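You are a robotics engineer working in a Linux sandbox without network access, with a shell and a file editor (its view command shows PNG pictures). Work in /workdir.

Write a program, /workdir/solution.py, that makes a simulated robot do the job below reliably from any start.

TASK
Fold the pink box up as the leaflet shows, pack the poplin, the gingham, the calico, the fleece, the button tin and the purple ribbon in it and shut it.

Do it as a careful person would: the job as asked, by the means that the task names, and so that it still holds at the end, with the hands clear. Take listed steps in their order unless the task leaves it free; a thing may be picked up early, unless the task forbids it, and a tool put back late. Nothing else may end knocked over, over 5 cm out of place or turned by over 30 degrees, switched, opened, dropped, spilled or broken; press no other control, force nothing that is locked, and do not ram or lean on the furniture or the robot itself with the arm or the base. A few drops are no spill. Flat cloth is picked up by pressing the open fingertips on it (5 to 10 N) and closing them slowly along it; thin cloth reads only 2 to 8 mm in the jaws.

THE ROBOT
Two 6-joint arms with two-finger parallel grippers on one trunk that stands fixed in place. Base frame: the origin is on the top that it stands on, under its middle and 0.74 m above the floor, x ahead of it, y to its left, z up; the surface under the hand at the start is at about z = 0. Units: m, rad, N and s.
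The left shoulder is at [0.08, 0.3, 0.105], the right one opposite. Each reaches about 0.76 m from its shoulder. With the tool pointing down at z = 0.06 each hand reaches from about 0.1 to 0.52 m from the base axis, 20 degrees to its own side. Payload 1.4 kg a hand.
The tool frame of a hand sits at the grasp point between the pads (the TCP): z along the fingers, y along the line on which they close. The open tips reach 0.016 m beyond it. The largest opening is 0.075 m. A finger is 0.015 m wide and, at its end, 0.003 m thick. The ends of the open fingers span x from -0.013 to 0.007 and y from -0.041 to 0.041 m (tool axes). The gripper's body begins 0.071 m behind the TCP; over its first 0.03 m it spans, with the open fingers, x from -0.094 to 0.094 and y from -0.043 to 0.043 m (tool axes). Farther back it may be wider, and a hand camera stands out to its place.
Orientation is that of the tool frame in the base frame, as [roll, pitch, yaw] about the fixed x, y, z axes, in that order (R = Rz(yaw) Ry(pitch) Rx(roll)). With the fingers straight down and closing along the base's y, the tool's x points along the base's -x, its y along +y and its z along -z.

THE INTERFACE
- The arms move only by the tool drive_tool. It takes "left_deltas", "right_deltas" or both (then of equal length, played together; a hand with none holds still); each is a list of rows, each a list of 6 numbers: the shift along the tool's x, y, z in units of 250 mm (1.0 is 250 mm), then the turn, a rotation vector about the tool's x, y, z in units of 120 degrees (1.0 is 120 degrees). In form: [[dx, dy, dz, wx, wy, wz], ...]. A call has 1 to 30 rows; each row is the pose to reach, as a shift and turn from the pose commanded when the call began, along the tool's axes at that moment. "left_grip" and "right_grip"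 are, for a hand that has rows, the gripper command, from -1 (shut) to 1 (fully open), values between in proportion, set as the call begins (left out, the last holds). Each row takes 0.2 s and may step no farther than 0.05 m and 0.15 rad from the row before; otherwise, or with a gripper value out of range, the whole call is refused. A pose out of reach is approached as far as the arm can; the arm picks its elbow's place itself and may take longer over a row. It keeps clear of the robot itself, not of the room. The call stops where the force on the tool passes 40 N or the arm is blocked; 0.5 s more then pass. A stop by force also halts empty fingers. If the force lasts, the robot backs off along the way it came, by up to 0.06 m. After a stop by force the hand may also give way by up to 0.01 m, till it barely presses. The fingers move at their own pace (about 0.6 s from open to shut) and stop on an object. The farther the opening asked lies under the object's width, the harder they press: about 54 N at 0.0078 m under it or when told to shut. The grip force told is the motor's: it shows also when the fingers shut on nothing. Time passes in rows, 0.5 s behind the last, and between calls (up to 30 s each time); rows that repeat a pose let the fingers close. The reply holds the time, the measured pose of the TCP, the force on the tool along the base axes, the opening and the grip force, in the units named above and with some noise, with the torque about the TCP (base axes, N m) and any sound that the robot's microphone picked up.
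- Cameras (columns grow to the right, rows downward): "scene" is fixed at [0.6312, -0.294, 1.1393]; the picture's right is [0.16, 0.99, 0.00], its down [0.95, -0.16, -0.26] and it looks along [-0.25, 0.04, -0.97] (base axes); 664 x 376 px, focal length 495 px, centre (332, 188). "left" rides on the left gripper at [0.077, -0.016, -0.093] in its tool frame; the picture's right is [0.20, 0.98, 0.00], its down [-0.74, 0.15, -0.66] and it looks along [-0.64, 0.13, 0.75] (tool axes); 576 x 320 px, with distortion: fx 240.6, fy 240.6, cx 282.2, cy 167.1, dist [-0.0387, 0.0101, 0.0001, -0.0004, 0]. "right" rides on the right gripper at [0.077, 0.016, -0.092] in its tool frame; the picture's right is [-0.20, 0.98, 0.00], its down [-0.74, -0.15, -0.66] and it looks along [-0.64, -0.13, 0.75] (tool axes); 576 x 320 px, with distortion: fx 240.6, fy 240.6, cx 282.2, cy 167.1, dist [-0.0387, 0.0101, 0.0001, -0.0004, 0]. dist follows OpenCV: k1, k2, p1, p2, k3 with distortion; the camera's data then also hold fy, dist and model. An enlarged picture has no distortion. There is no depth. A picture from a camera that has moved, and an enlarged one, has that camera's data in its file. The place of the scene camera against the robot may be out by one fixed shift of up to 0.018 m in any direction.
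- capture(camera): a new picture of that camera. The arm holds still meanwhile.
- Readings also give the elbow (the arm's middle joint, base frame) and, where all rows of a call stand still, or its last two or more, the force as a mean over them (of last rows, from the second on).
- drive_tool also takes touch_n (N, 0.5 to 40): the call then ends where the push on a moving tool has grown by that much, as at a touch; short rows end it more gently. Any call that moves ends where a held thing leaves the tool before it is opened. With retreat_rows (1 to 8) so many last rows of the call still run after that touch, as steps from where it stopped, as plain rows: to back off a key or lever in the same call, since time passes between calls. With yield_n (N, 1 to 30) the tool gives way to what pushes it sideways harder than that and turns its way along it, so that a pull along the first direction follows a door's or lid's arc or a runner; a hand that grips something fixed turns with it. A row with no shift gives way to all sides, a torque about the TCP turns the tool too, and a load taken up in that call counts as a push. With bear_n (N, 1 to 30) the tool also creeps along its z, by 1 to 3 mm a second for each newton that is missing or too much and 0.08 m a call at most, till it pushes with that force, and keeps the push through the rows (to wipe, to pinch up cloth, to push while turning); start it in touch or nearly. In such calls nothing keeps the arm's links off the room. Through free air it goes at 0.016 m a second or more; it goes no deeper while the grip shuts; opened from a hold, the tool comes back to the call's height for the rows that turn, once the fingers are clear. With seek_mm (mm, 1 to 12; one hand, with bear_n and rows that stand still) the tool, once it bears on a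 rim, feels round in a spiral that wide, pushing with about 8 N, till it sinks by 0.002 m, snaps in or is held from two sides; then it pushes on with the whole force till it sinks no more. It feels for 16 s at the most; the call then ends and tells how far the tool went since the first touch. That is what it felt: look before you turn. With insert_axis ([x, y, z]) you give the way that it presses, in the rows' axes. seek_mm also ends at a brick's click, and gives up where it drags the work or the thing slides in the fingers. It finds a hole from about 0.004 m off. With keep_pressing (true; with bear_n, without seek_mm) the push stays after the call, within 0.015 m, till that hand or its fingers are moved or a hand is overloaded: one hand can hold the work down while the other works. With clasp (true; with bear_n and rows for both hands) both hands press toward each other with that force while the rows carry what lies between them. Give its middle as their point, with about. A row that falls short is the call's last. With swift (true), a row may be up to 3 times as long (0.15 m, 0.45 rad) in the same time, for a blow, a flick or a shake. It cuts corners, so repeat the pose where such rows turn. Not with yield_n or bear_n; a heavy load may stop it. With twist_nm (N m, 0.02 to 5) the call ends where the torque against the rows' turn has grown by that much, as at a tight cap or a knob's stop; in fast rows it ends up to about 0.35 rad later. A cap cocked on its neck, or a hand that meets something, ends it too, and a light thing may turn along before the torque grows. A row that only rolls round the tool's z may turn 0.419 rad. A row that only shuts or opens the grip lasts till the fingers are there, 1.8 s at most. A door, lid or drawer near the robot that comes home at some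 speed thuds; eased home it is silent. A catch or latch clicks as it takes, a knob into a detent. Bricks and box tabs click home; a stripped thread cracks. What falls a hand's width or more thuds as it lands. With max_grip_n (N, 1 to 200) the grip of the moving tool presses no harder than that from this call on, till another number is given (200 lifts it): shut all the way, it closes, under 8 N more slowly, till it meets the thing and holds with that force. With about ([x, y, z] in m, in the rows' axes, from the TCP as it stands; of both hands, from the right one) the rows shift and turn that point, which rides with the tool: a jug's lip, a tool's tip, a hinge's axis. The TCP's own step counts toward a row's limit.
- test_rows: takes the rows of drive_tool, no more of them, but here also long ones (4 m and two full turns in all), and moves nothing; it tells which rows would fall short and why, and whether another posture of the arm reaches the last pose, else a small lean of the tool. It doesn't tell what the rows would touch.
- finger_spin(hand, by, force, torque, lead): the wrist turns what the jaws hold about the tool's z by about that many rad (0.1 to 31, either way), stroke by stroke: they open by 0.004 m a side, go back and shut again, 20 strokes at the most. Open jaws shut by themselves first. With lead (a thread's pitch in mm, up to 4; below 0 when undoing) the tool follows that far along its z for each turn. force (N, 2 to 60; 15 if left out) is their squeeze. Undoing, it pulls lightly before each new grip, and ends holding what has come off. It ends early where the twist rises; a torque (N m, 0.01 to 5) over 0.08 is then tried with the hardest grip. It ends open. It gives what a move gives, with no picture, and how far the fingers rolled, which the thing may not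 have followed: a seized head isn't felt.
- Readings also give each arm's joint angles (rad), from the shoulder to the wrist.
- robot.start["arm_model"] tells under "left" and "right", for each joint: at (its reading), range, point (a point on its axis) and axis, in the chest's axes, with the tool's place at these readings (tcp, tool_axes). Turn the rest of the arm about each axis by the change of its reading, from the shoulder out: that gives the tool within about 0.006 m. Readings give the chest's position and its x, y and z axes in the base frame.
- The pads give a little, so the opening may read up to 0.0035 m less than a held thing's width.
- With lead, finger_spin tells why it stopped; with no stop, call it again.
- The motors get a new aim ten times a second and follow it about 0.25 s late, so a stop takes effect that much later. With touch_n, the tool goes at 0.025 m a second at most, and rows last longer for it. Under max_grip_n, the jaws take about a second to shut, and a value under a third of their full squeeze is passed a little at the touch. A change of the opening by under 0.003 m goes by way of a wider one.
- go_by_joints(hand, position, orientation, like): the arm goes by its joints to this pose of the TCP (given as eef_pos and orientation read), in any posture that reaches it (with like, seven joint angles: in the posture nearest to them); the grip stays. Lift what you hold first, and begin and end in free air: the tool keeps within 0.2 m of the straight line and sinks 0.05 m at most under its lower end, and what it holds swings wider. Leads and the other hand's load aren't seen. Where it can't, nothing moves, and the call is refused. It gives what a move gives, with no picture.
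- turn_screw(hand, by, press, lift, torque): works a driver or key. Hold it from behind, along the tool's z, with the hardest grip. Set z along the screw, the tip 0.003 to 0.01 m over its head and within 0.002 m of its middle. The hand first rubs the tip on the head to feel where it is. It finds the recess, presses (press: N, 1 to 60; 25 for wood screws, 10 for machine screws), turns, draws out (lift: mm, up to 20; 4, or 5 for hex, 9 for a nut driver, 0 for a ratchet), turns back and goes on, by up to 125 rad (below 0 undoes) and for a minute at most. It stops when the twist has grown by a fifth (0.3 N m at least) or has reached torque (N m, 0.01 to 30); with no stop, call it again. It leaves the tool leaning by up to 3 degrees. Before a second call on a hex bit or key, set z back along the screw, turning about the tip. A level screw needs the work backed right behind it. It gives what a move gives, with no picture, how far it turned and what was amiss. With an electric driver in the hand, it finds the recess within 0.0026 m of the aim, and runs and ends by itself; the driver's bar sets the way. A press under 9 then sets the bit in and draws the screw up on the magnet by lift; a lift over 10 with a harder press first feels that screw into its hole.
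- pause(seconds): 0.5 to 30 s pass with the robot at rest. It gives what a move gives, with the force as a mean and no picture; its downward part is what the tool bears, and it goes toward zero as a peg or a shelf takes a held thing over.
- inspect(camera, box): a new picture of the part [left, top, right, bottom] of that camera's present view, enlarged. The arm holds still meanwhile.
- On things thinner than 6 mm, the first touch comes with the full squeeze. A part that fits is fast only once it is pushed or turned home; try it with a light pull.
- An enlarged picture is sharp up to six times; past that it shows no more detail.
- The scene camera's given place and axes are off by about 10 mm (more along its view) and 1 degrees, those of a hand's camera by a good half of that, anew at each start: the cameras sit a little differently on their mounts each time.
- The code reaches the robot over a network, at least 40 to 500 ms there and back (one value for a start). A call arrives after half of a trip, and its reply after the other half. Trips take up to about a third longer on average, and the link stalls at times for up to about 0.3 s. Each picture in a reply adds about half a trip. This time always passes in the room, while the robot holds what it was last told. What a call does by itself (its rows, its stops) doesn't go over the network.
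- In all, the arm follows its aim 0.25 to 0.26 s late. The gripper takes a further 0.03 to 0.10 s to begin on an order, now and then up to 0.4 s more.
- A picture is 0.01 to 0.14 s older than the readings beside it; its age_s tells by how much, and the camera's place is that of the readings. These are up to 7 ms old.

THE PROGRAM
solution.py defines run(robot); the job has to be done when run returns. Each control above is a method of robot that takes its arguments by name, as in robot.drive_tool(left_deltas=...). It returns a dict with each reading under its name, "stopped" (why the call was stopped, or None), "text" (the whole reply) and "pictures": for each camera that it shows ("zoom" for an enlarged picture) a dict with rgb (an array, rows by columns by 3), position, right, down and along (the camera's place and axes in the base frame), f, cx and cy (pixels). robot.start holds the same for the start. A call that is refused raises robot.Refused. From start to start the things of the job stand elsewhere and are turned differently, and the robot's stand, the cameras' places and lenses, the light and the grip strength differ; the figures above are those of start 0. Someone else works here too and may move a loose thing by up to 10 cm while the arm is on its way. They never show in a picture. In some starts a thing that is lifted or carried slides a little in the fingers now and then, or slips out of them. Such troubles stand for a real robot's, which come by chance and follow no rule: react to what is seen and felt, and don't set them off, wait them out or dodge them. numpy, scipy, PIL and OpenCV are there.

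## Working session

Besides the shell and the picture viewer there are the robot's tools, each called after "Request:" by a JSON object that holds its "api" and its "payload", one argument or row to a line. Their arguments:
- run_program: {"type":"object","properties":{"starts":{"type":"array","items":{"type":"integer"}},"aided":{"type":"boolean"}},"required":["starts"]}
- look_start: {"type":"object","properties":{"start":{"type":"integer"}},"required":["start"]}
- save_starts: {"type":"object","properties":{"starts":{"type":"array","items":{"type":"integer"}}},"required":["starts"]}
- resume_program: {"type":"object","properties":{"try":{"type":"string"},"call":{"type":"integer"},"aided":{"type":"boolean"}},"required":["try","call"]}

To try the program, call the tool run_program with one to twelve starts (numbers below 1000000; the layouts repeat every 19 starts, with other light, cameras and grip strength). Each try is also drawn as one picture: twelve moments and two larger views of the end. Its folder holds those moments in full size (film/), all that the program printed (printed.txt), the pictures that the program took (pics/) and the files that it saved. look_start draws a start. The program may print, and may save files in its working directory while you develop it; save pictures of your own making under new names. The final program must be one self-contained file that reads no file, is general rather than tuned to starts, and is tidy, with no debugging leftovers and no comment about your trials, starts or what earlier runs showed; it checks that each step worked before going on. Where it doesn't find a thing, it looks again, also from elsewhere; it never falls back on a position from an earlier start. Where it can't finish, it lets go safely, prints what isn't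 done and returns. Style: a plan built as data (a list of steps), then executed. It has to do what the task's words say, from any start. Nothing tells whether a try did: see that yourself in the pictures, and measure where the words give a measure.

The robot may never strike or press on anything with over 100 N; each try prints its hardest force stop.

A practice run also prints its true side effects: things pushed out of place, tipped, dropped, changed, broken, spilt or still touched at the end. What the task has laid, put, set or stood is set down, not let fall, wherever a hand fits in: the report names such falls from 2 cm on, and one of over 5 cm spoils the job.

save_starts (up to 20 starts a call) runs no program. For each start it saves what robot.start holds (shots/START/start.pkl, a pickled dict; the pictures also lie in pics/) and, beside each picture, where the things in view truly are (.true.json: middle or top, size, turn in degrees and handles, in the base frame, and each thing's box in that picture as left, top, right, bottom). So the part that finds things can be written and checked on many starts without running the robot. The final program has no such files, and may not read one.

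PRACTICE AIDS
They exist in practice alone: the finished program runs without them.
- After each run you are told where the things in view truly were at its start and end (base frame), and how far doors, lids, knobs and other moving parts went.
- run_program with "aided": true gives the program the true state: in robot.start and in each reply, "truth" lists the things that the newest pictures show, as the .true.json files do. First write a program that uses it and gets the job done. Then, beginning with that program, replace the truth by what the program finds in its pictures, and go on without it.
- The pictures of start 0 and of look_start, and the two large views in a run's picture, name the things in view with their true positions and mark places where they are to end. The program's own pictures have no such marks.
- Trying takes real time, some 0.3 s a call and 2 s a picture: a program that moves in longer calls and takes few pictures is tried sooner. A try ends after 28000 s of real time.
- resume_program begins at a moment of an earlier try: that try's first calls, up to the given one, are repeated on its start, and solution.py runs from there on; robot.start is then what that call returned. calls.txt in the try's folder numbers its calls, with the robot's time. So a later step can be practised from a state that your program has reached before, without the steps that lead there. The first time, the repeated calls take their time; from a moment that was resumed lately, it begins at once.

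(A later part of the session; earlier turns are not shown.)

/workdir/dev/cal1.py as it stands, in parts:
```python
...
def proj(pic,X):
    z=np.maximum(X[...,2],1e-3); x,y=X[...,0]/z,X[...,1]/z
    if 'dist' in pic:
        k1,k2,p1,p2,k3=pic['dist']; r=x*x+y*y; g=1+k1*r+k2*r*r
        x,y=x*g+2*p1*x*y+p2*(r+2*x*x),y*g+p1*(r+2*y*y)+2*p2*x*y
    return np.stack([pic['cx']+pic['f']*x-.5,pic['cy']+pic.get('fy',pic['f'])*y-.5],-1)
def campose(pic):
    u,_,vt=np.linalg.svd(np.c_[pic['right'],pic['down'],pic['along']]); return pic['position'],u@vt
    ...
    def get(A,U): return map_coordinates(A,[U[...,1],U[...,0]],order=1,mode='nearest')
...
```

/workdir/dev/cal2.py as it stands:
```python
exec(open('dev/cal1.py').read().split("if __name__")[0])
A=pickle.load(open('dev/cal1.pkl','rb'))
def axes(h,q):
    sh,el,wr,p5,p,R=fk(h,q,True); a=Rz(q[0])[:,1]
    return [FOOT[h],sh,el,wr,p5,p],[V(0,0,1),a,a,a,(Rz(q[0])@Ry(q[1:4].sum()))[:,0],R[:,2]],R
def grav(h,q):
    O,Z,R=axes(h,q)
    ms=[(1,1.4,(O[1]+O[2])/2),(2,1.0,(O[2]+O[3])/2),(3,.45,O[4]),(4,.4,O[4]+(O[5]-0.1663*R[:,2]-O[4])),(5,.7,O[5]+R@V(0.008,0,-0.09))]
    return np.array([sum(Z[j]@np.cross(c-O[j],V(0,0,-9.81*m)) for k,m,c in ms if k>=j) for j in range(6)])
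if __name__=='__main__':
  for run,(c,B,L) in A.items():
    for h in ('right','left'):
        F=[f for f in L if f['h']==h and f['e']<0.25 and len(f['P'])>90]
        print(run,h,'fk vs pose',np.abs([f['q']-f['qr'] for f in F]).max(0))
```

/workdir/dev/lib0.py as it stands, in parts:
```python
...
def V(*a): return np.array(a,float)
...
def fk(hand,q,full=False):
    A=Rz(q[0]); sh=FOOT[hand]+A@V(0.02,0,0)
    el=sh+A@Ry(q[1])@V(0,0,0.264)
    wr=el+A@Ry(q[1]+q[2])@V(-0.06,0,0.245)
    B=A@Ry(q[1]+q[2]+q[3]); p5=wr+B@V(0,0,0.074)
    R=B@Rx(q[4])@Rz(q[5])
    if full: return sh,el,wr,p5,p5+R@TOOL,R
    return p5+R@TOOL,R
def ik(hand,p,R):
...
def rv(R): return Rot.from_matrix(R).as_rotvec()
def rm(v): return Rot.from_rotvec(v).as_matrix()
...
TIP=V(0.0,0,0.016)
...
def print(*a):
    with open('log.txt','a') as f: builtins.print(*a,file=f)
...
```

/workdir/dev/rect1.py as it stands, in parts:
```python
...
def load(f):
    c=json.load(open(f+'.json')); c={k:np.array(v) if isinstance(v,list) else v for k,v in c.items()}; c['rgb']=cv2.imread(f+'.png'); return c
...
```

```bash
cd /workdir; cat > dev/cal3.py <<'EOF'
exec(open('dev/cal2.py').read().split("if __name__=='__main__':\n  for")[0])
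np.set_printoptions(precision=2)
def prep(f):
    J=np.zeros((len(f['P']),6))
    r=lambda x:((proj(f['pic'],(f['P']-f['t']-x[:3])@f['M']@rm(x[3:]))-f['Q'])*f['n']).sum(1)
    r0=r(np.zeros(6))
    for j in range(6): J[:,j]=(r(np.eye(6)[j]*1e-6)-r0)/1e-6
    J=J[abs(r0)<1]; C=np.linalg.inv(J.T@J)*0.5**2+np.diag([.0004**2]*3+[.002**2]*3)
    f['W']=np.linalg.cholesky(np.linalg.inv(C)).T
    p,R=f['pose']; t,M=campose(f['pic']); f['mt']=R.T@(t-p); f['mM']=R.T@M; f['g']=grav(f['h'],f['q'])
names=dict(off=6,flex=6,back=6,scale=6,mt=3,mr=3,bt=3,br=3,s=1,sin=6,cos=6)
def unpack(x):
    o={};i=0
    for k,n in names.items(): o[k]=x[i:i+n]; i+=n
    return o
def model(f,o,c,B,mt,mM):
    q=f['q']+D*(o['off']+o['flex']*f['g']+o['back']*np.tanh(f['g']/0.05)+o['scale']*f['q']+o['sin']*np.sin(f['q'])+o['cos']*np.cos(f['q']))
    p,R=fk(f['h'],q); t=p+R@(mt+o['mt']*1e-3); M=R@mM@rm(o['mr']*D)
    Bb=rm(o['br']*D)@B
    return Bb.T@(t-c-o['bt']*1e-3)/(1+o['s']/100),Bb.T@M
def fit(F,c,B,use,verbose=True):
    mt=np.mean([f['mt'] for f in F],0); mM=Rot.from_matrix([f['mM'] for f in F]).mean().as_matrix()
    sig=np.concatenate([np.broadcast_to(use.get(k,1e-4),n) for k,n in names.items()])
    def res(x,raw=False):
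        o=unpack(x); E=[]
        for f in F:
            t,M=model(f,o,c,B,mt,mM); e=np.r_[t-f['t'],rv(f['M'].T@M)]
            tip=mM.T@(TIP-mt)
            E.append(np.r_[(t+M@tip-f['t']-f['M']@tip)*1e3,mM@e[3:]/D] if raw else f['W']@e)
        return np.array(E) if raw else np.r_[np.concatenate(E),x/sig]
    s=least_squares(res,np.zeros(len(sig)),loss='soft_l1',f_scale=2,x_scale=sig,max_nfev=15)
    E=res(s.x,True)
    print('  cost %.0f'%s.cost,'rms',np.sqrt((E**2).mean(0)))
    if verbose: print('   ',' '.join('%s %s'%(k,v) for k,v in unpack(s.x).items() if k in use))
    return unpack(s.x),E
if __name__=='__main__':
  for run,(c,B,L) in A.items():
    for h in ('right','left'):
        F=[f for f in L if f['h']==h and f['e']<0.2 and len(f['P'])>90]
        for f in F: prep(f)
        print(run,h)
        u=dict(off=3,mt=6,mr=1,bt=[1,1,.3],br=[.01,.01,.4],s=1)
        fit(F,c,B,u,False); u['flex']=[1e-3,1,1,3,3,3]; fit(F,c,B,u,False); u['back']=[1e-3,1e-3,1e-3,1,1,1]; fit(F,c,B,u)
EOF
time python3 dev/cal3.py
```

```text
015_start2 right
  cost 338 rms [0.91 0.76 0.59 0.16 0.24 0.21]
  cost 319 rms [0.79 0.87 0.57 0.16 0.23 0.18]
  cost 315 rms [0.77 0.86 0.57 0.15 0.23 0.18]
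    off [0.85 0.27 0.59 0.75 2.1  0.95] flex [-0.    0.03 -0.05  0.1  -0.07  0.16] back [-0.    0.    0.    0.09 -0.04  0.13] mt [-1.54  1.24  1.86] mr [ 0.32 -0.07 -0.03] bt [-6.05 -0.   -0.26] br [-0.01  0.54 -0.17] s [-0.63]
015_start2 left
  cost 117 rms [1.26 1.15 1.11 0.19 0.21 0.13]
  cost 93 rms [1.22 0.99 1.04 0.14 0.16 0.12]
  cost 92 rms [1.23 0.97 1.04 0.13 0.16 0.12]
    off [ 0.41 -0.25  0.77 -0.45  1.62  0.21] flex [ 0.    0.05 -0.13  0.38  0.68 -0.07] back [-0.   -0.    0.    0.03 -0.05 -0.04] mt [-1.35 -0.21  1.44] mr [-0.39 -0.58 -0.43] bt [ 0.91 -1.28  0.22] br [-0.    0.01 -0.68] s [-0.83]
015_start12 right
  cost 493 rms [1.56 6.47 2.21 0.81 0.26 0.35]
  cost 465 rms [1.59 6.51 2.27 0.82 0.28 0.35]
  cost 454 rms [1.52 6.47 2.28 0.81 0.31 0.36]
    off [-0.92  0.16 -0.07  1.26 -2.7  -2.44] flex [-0.    0.04  0.12 -0.14 -0.81  0.85] back [ 0.    0.   -0.    0.1   0.22  0.24] mt [ 4.16  5.19 -7.29] mr [-0.32 -0.12 -0.83] bt [-7.31  0.87  0.16] br [ 0.02  0.66 -0.53] s [-0.69]
015_start12 left
  cost 173 rms [1.5  1.3  1.39 0.27 0.23 0.19]
  cost 153 rms [1.48 1.32 1.36 0.23 0.23 0.17]
  cost 153 rms [1.48 1.31 1.36 0.23 0.23 0.17]
    off [ 0.68 -0.33  0.27  1.95 -1.    3.18] flex [-0.    0.05  0.06  0.18  0.56  0.25] back [-0.   -0.    0.    0.01  0.02 -0.17] mt [  9.06   1.02 -11.57] mr [-0.12 -0.25  0.04] bt [-0.95  3.12  0.  ] br [-0.    0.01  0.13] s [0.25]
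015_start15 right
  cost 259 rms [0.97 1.04 0.99 0.32 0.18 0.22]
  cost 230 rms [0.98 0.97 0.95 0.3  0.18 0.17]
  cost 224 rms [0.94 0.91 0.96 0.3  0.17 0.18]
    off [ 1.08 -0.27  0.13  0.71  1.61 -1.63] flex [0.   0.03 0.09 0.15 0.19 0.22] back [ 0.   -0.    0.    0.1  -0.03  0.12] mt [ 3.45 -2.36 -8.73] mr [ 0.03 -0.21 -0.2 ] bt [-4.7  -0.58  0.22] br [-0.01  0.14  0.38] s [-0.62]
015_start15 left
  cost 164 rms [1.32 2.02 1.16 0.2  0.19 0.21]
  cost 119 rms [1.15 1.92 1.19 0.13 0.16 0.17]
  cost 115 rms [1.22 1.85 1.18 0.15 0.15 0.16]
    off [ 1.41 -0.1   0.46  3.13 -0.84 -1.59] flex [ 0.    0.03  0.03  0.45  0.59 -0.28] back [ 0.   -0.    0.    0.12 -0.1  -0.27] mt [ 1.78  1.82 -6.14] mr [ 0.26  0.37 -0.07] bt [-0.43  0.17  0.18] br [0.   0.   0.76] s [0.37]
real	0m41.788s
user	1m3.964s
sys	0m0.094s
```

```bash
cd /workdir; cat > dev/cal4.py <<'EOF'
exec(open('dev/cal3.py').read().split("if __name__=='__main__':\n  for")[0])
nS=len(HALF)-1; G=[(run,h) for run in A for h in ('right','left')]
NP=2*nS+5*len(G); H=np.zeros((NP,NP)); g=np.zeros(NP)
for gi,(run,h) in enumerate(G):
    for f in A[run][2]:
        if f['h']!=h or f['e']>0.2: continue
        def r(x):
            pic=dict(f['pic']); pic['f']=pic['f']*(1+x[6]/100); pic['fy']=pic['fy']*(1+x[6]/100); pic['cx']+=x[7]; pic['cy']+=x[8]; pic['dist']=pic['dist']+V(x[9]/100,0,0,0,0)
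            return ((proj(pic,(f['P']-f['t']-x[:3])@f['M']@rm(x[3:6]))-f['Q'])*f['n']).sum(1)+x[10]
        r0=r(np.zeros(11)); J=np.stack([(r(np.eye(11)[j]*1e-6)-r0)/1e-6 for j in range(11)],1)
        dn=(((proj(f['pic'],(f['P']+f['N']*1e-3-f['t'])@f['M'])-f['Q'])*f['n']).sum(1)-r0)
        K=np.zeros((len(r0),NP)); i=f['I'][:,0].astype(int); u=f['I'][:,1]; a=np.arange(len(r0))
        K[a,2*i]=dn*(1-u); K[a,2*i+1]=dn*u; K[:,2*nS+5*gi:2*nS+5*gi+5]=J[:,6:]
        ok=abs(r0)<0.8; K,Jp,r0=K[ok],J[ok,:6],r0[ok]
        Pm=np.eye(len(r0))-Jp@np.linalg.pinv(Jp); K=Pm@K; H+=K.T@K; g+=K.T@(Pm@r0)
H+=np.diag([30]*(2*nS)+[.01]*(5*len(G))); x=-np.linalg.solve(H,g)
for i in range(nS):
    if x[2*i]: print(HALF[i]*1e3,HALF[i+1]*1e3,x[2*i:2*i+2])
for gi,k in enumerate(G): print(k,'f%,cx,cy,k1%,bias',x[2*nS+5*gi:2*nS+5*gi+5])
EOF
time python3 dev/cal4.py
```

```text
[   0. -155.] [  39. -155.] [-0.19 -0.06]
[  39. -158.] [  74. -158.] [-0.25 -0.3 ]
[  74. -155.] [  96. -155.] [-0.02 -0.23]
[  96. -155.] [  99.5 -117.2] [ 0.36 -0.09]
[ 105.8 -118. ] [ 129.6 -118. ] [0.44 0.46]
[ 129.6 -118. ] [139.8 -99. ] [ 0.24 -0.21]
[139.8 -99. ] [139.8 -68.5] [-0.25 -0.06]
[141.5 -68.5] [141.5  68.5] [0.02 0.02]
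[139.8  68.5] [139.8  96. ] [ 0.06 -0.27]
[139.8  96. ] [129.3 116. ] [-0.07  0.2 ]
[129.3 116. ] [105.8 116. ] [0.23 0.08]
[ 98. 120.] [110. 125.] [0.24 0.3 ]
[110. 125.] [117. 132.] [0.31 0.22]
[117. 132.] [123. 141.] [ 0.02 -0.03]
[123. 141.] [129. 153.] [-0.04 -0.07]
[129. 153.] [129. 227.] [-0.08 -0.2 ]
[129. 227.] [ 98. 240.] [ 0.07 -0.12]
[ 92.5 246. ] [ 80.5 277. ] [0.27 0.15]
[ 80.5 277. ] [  0. 277.] [0.04 0.19]
('015_start2', 'right') f%,cx,cy,k1%,bias [ 0.08  0.04 -0.12 -0.1  -0.05]
('015_start2', 'left') f%,cx,cy,k1%,bias [ 0.55  0.2  -0.52  0.07 -0.35]
('015_start12', 'right') f%,cx,cy,k1%,bias [ 0.13  0.05 -0.28  0.06  0.12]
('015_start12', 'left') f%,cx,cy,k1%,bias [ 0.39  1.2  -0.32  0.16 -0.16]
('015_start15', 'right') f%,cx,cy,k1%,bias [ 0.15  0.02 -0.25  0.07  0.03]
('015_start15', 'left') f%,cx,cy,k1%,bias [ 0.75  1.51  1.34  0.1  -0.2 ]
real	0m0.570s
user	0m0.923s
sys	0m0.068s
```

```bash
cd /workdir; cat > dev/cal5.py <<'EOF'
exec(open('dev/cal3.py').read().split("if __name__=='__main__':\n  for")[0])
for run,(c,B,L) in A.items():
    for h in ('right','left'):
        F=[f for f in L if f['h']==h and f['e']<0.2 and len(f['P'])>90]
        for f in F: prep(f)
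        print(run,h,len(F))
        u=dict(off=3,mt=6,mr=1,bt=[10,10,10],br=[1,1,.4],s=1,flex=[1e-3,1,1,3,3,3])
        o,E=fit(F,c,B,u,False); e=np.linalg.norm(E[:,:3],axis=1); F=[f for f,x in zip(F,e) if x<2.5*np.median(e)]; print(len(F))
        fit(F,c,B,u); u.update(sin=1,cos=1); fit(F,c,B,u)
EOF
time python3 dev/cal5.py
```

```text
015_start2 right 42
  cost 118 rms [0.71 0.88 0.38 0.11 0.11 0.13]
41
  cost 109 rms [0.71 0.8  0.37 0.11 0.1  0.12]
    off [0.98 0.62 0.19 0.66 2.24 0.89] flex [-0.    0.05  0.04  0.46  0.69 -0.31] mt [-1.06  1.22  2.01] mr [ 0.72 -0.14 -0.1 ] bt [-7.81 -0.02 -4.26] br [-0.15  1.24 -0.02] s [-0.58]
  cost 98 rms [0.75 0.69 0.33 0.11 0.09 0.12]
    off [ 1.1   0.54  0.66 -0.    2.37  0.92] flex [ 0.    0.11 -0.02  0.41  0.47 -0.69] mt [-1.74  1.08  2.06] mr [ 0.65 -0.12 -0.08] bt [-8.9  -0.02 -3.48] br [-0.13  1.31 -0.02] s [-1.] sin [ 0.03 -0.67  0.22  0.46 -0.16 -0.03] cos [-0.13 -0.42  0.32  0.64 -0.18  0.01]
015_start2 left 26
  cost 55 rms [0.99 0.87 0.85 0.13 0.11 0.09]
23
  cost 43 rms [0.83 0.57 0.54 0.11 0.12 0.09]
    off [ 0.96 -0.09 -0.02 -0.01  1.96 -0.01] flex [-0.    0.04 -0.03  0.26  0.58  1.01] mt [-1.6   0.25  0.59] mr [-0.39 -0.63 -0.54] bt [4.02 1.85 2.94] br [-0.15  0.64 -0.09] s [-1.19]
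  cost 36 rms [0.83 0.55 0.5  0.11 0.12 0.06]
    off [ 1.59 -1.66  0.96 -0.27  2.09 -0.04] flex [ 0.    0.16 -0.17  0.23  0.57  1.98] mt [-2.03  0.28  0.52] mr [-0.37 -0.62 -0.54] bt [4.01 2.1  1.99] br [-0.11  0.76 -0.11] s [-1.45] sin [ 0.26 -0.45 -0.2   0.01 -0.11  0.05] cos [-0.67  1.02  0.03  0.27 -0.05 -0.04]
015_start12 right 41
  cost 201 rms [1.5  6.52 2.33 0.81 0.18 0.3 ]
34
  cost 103 rms [0.82 0.68 0.71 0.19 0.12 0.17]
    off [-0.34  0.61  0.18  1.83 -2.73 -2.33] flex [0.   0.05 0.   0.42 0.58 0.63] mt [ 4.38  5.26 -7.32] mr [ 0.07 -0.15 -0.86] bt [-10.16   4.21  -1.71] br [ 0.15  1.56 -0.02] s [-0.69]
  cost 84 rms [0.8  0.67 0.57 0.16 0.1  0.15]
    off [-0.36 -0.54  0.5   0.18 -2.8  -2.32] flex [-0.    0.08  0.    0.35  0.24 -0.62] mt [ 3.78  5.16 -6.46] mr [-0.04 -0.15 -0.85] bt [-11.27   4.29  -2.67] br [ 0.15  1.77 -0.02] s [-0.96] sin [ 0.06 -0.48 -0.05  1.39 -0.39  0.  ] cos [0.03 1.03 0.28 1.03 0.09 0.1 ]
015_start12 left 24
  cost 85 rms [1.39 1.16 0.82 0.14 0.16 0.12]
23
  cost 80 rms [1.22 1.1  0.71 0.14 0.16 0.12]
    off [ 0.55  0.66 -0.29  2.29 -0.37  2.74] flex [0.   0.05 0.1  0.18 0.59 0.24] mt [  9.2    0.91 -12.48] mr [-0.08 -0.27 -0.01] bt [-6.21  2.99 -3.57] br [0.1  1.43 0.07] s [0.01]
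  cost 73 rms [1.21 1.04 0.65 0.13 0.13 0.11]
    off [0.61 0.21 0.28 2.09 0.73 2.82] flex [-0.    0.05  0.09  0.21  0.33  0.7 ] mt [  9.24   0.93 -12.04] mr [-0.12 -0.27 -0.01] bt [-6.17  2.89 -6.13] br [0.22 1.52 0.07] s [0.1] sin [-0.02  0.37 -0.51  0.21 -0.89 -0.01] cos [-0.06  0.58 -0.23 -0.04 -0.89 -0.05]
015_start15 right 42
  cost 132 rms [0.86 0.97 0.9  0.27 0.13 0.14]
38
  cost 105 rms [0.77 0.75 0.54 0.17 0.11 0.12]
    off [ 0.7  -0.07  0.27  1.52  1.69 -1.66] flex [ 0.    0.04 -0.05  0.61  1.03 -0.9 ] mt [ 3.7  -2.43 -8.9 ] mr [ 0.43 -0.22 -0.21] bt [-6.64 -2.52  1.02] br [-0.07  0.74  0.  ] s [-0.66]
  cost 90 rms [0.77 0.72 0.54 0.15 0.11 0.11]
    off [ 0.73 -0.62  0.82 -0.07  1.8  -1.63] flex [ 0.    0.14 -0.11  0.64  0.59 -0.71] mt [ 3.32 -2.5  -8.03] mr [ 0.29 -0.21 -0.19] bt [-7.02 -2.4   0.63] br [-0.06  0.93  0.  ] s [-0.74] sin [-0.03 -0.89 -0.42  1.65 -0.43 -0.06] cos [-0.02  0.19  0.17  0.66 -0.17  0.12]
015_start15 left 25
  cost 105 rms [1.14 1.91 1.11 0.14 0.13 0.16]
22
  cost 68 rms [1.04 0.98 0.84 0.1  0.12 0.15]
    off [ 0.8  -0.7   0.24  3.98 -0.66 -1.59] flex [ 0.    0.05  0.04  0.47  0.43 -1.43] mt [ 1.23  2.21 -7.15] mr [ 0.28  0.36 -0.1 ] bt [-9.56  1.79  5.09] br [0.02 0.35 0.12] s [-0.33]
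  cost 57 rms [1.01 0.96 0.82 0.07 0.12 0.11]
    off [ 0.34  0.08 -0.31  4.21 -0.07 -1.11] flex [ 0.   -0.07  0.16  0.38  0.01 -1.01] mt [ 1.29  2.32 -6.52] mr [ 0.2   0.33 -0.07] bt [-9.8   2.27  2.2 ] br [0.19 0.57 0.13] s [-0.36] sin [-0.39  1.05 -0.11 -0.17 -0.56 -0.44] cos [ 0.33  0.15  0.05 -0.02 -0.47 -0.37]
real	0m31.457s
user	0m49.061s
sys	0m0.080s
```

```bash
cd /workdir; cat > dev/cal6.py <<'EOF'
exec(open('dev/cal3.py').read().split("if __name__=='__main__':\n  for")[0])
for run,(c,B,L) in A.items():
    for h in ('right','left'):
        F=[f for f in L if f['h']==h]
        qc=np.array([ik(h,*f['cmd']) for f in F]); q=np.array([f['q'] for f in F]); g=np.array([grav(h,x) for x in q])[1:]
        e=(q-qc)[1:]*1e3; s=np.sign(np.diff(qc,axis=0)); o=''
        for j in range(6):
            X=np.c_[s[:,j],g[:,j],np.ones(len(s))]; k=np.linalg.lstsq(X,e[:,j],rcond=1e-6)[0]; o+=' | %.1f %.1f %.1f (%.1f)'%(*k,np.std(e[:,j]-X@k))
        print(run[4:],h[0],o)
ims=[]
for run in A:
    c,B,out=pickle.load(open(f'runs/{run}/cal.pkl','rb'))
    ims.append(np.hstack([np.median([r['pictures'][h]['rgb'] for k,r,_ in out if k==h],0).astype(np.uint8)[110:,:,::-1] for h in ('right','left')]))
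cv2.imwrite('pics/a.png',np.vstack(ims))
EOF
python3 dev/cal6.py
```

```text
start2 r  | -2.6 0.0 -0.8 (2.4) | -2.9 0.2 0.6 (3.3) | -2.3 -1.4 4.4 (3.8) | -2.2 2.8 2.6 (3.7) | -2.9 3.0 -1.1 (2.9) | -3.0 20.0 0.7 (2.9)
start2 l  | -1.8 0.0 0.3 (1.8) | -3.4 0.3 -0.6 (2.6) | 0.3 0.9 -6.9 (5.6) | -2.1 -1.1 3.9 (5.6) | -2.4 2.0 -0.4 (3.0) | -1.6 31.9 2.1 (2.9)
start12 r  | -1.3 0.0 0.4 (5.0) | -3.1 0.1 -1.4 (4.4) | -2.2 1.1 -3.5 (5.8) | -1.9 -5.1 2.5 (6.1) | -3.2 1.5 0.6 (3.0) | -0.9 -92.6 1.7 (7.4)
start12 l  | -2.5 0.0 -0.1 (3.3) | -3.8 0.9 -3.7 (7.5) | -6.3 8.9 -55.8 (11.3) | -2.2 -4.4 7.3 (7.5) | -2.8 -0.8 -1.4 (2.6) | -2.4 32.8 -0.1 (3.1)
start15 r  | -2.6 0.0 -0.8 (3.4) | -2.7 -0.2 0.2 (3.6) | -3.0 -4.2 22.0 (4.8) | -0.7 7.0 -0.2 (4.6) | -4.1 0.6 1.0 (2.4) | -2.2 -27.1 -1.7 (4.7)
start15 l  | -1.2 0.0 0.9 (2.6) | -2.6 -0.1 1.9 (4.5) | -2.9 0.5 -3.8 (11.1) | -0.7 -1.6 2.9 (7.5) | -1.8 3.4 -1.0 (2.8) | -1.4 39.7 2.5 (3.7)
```

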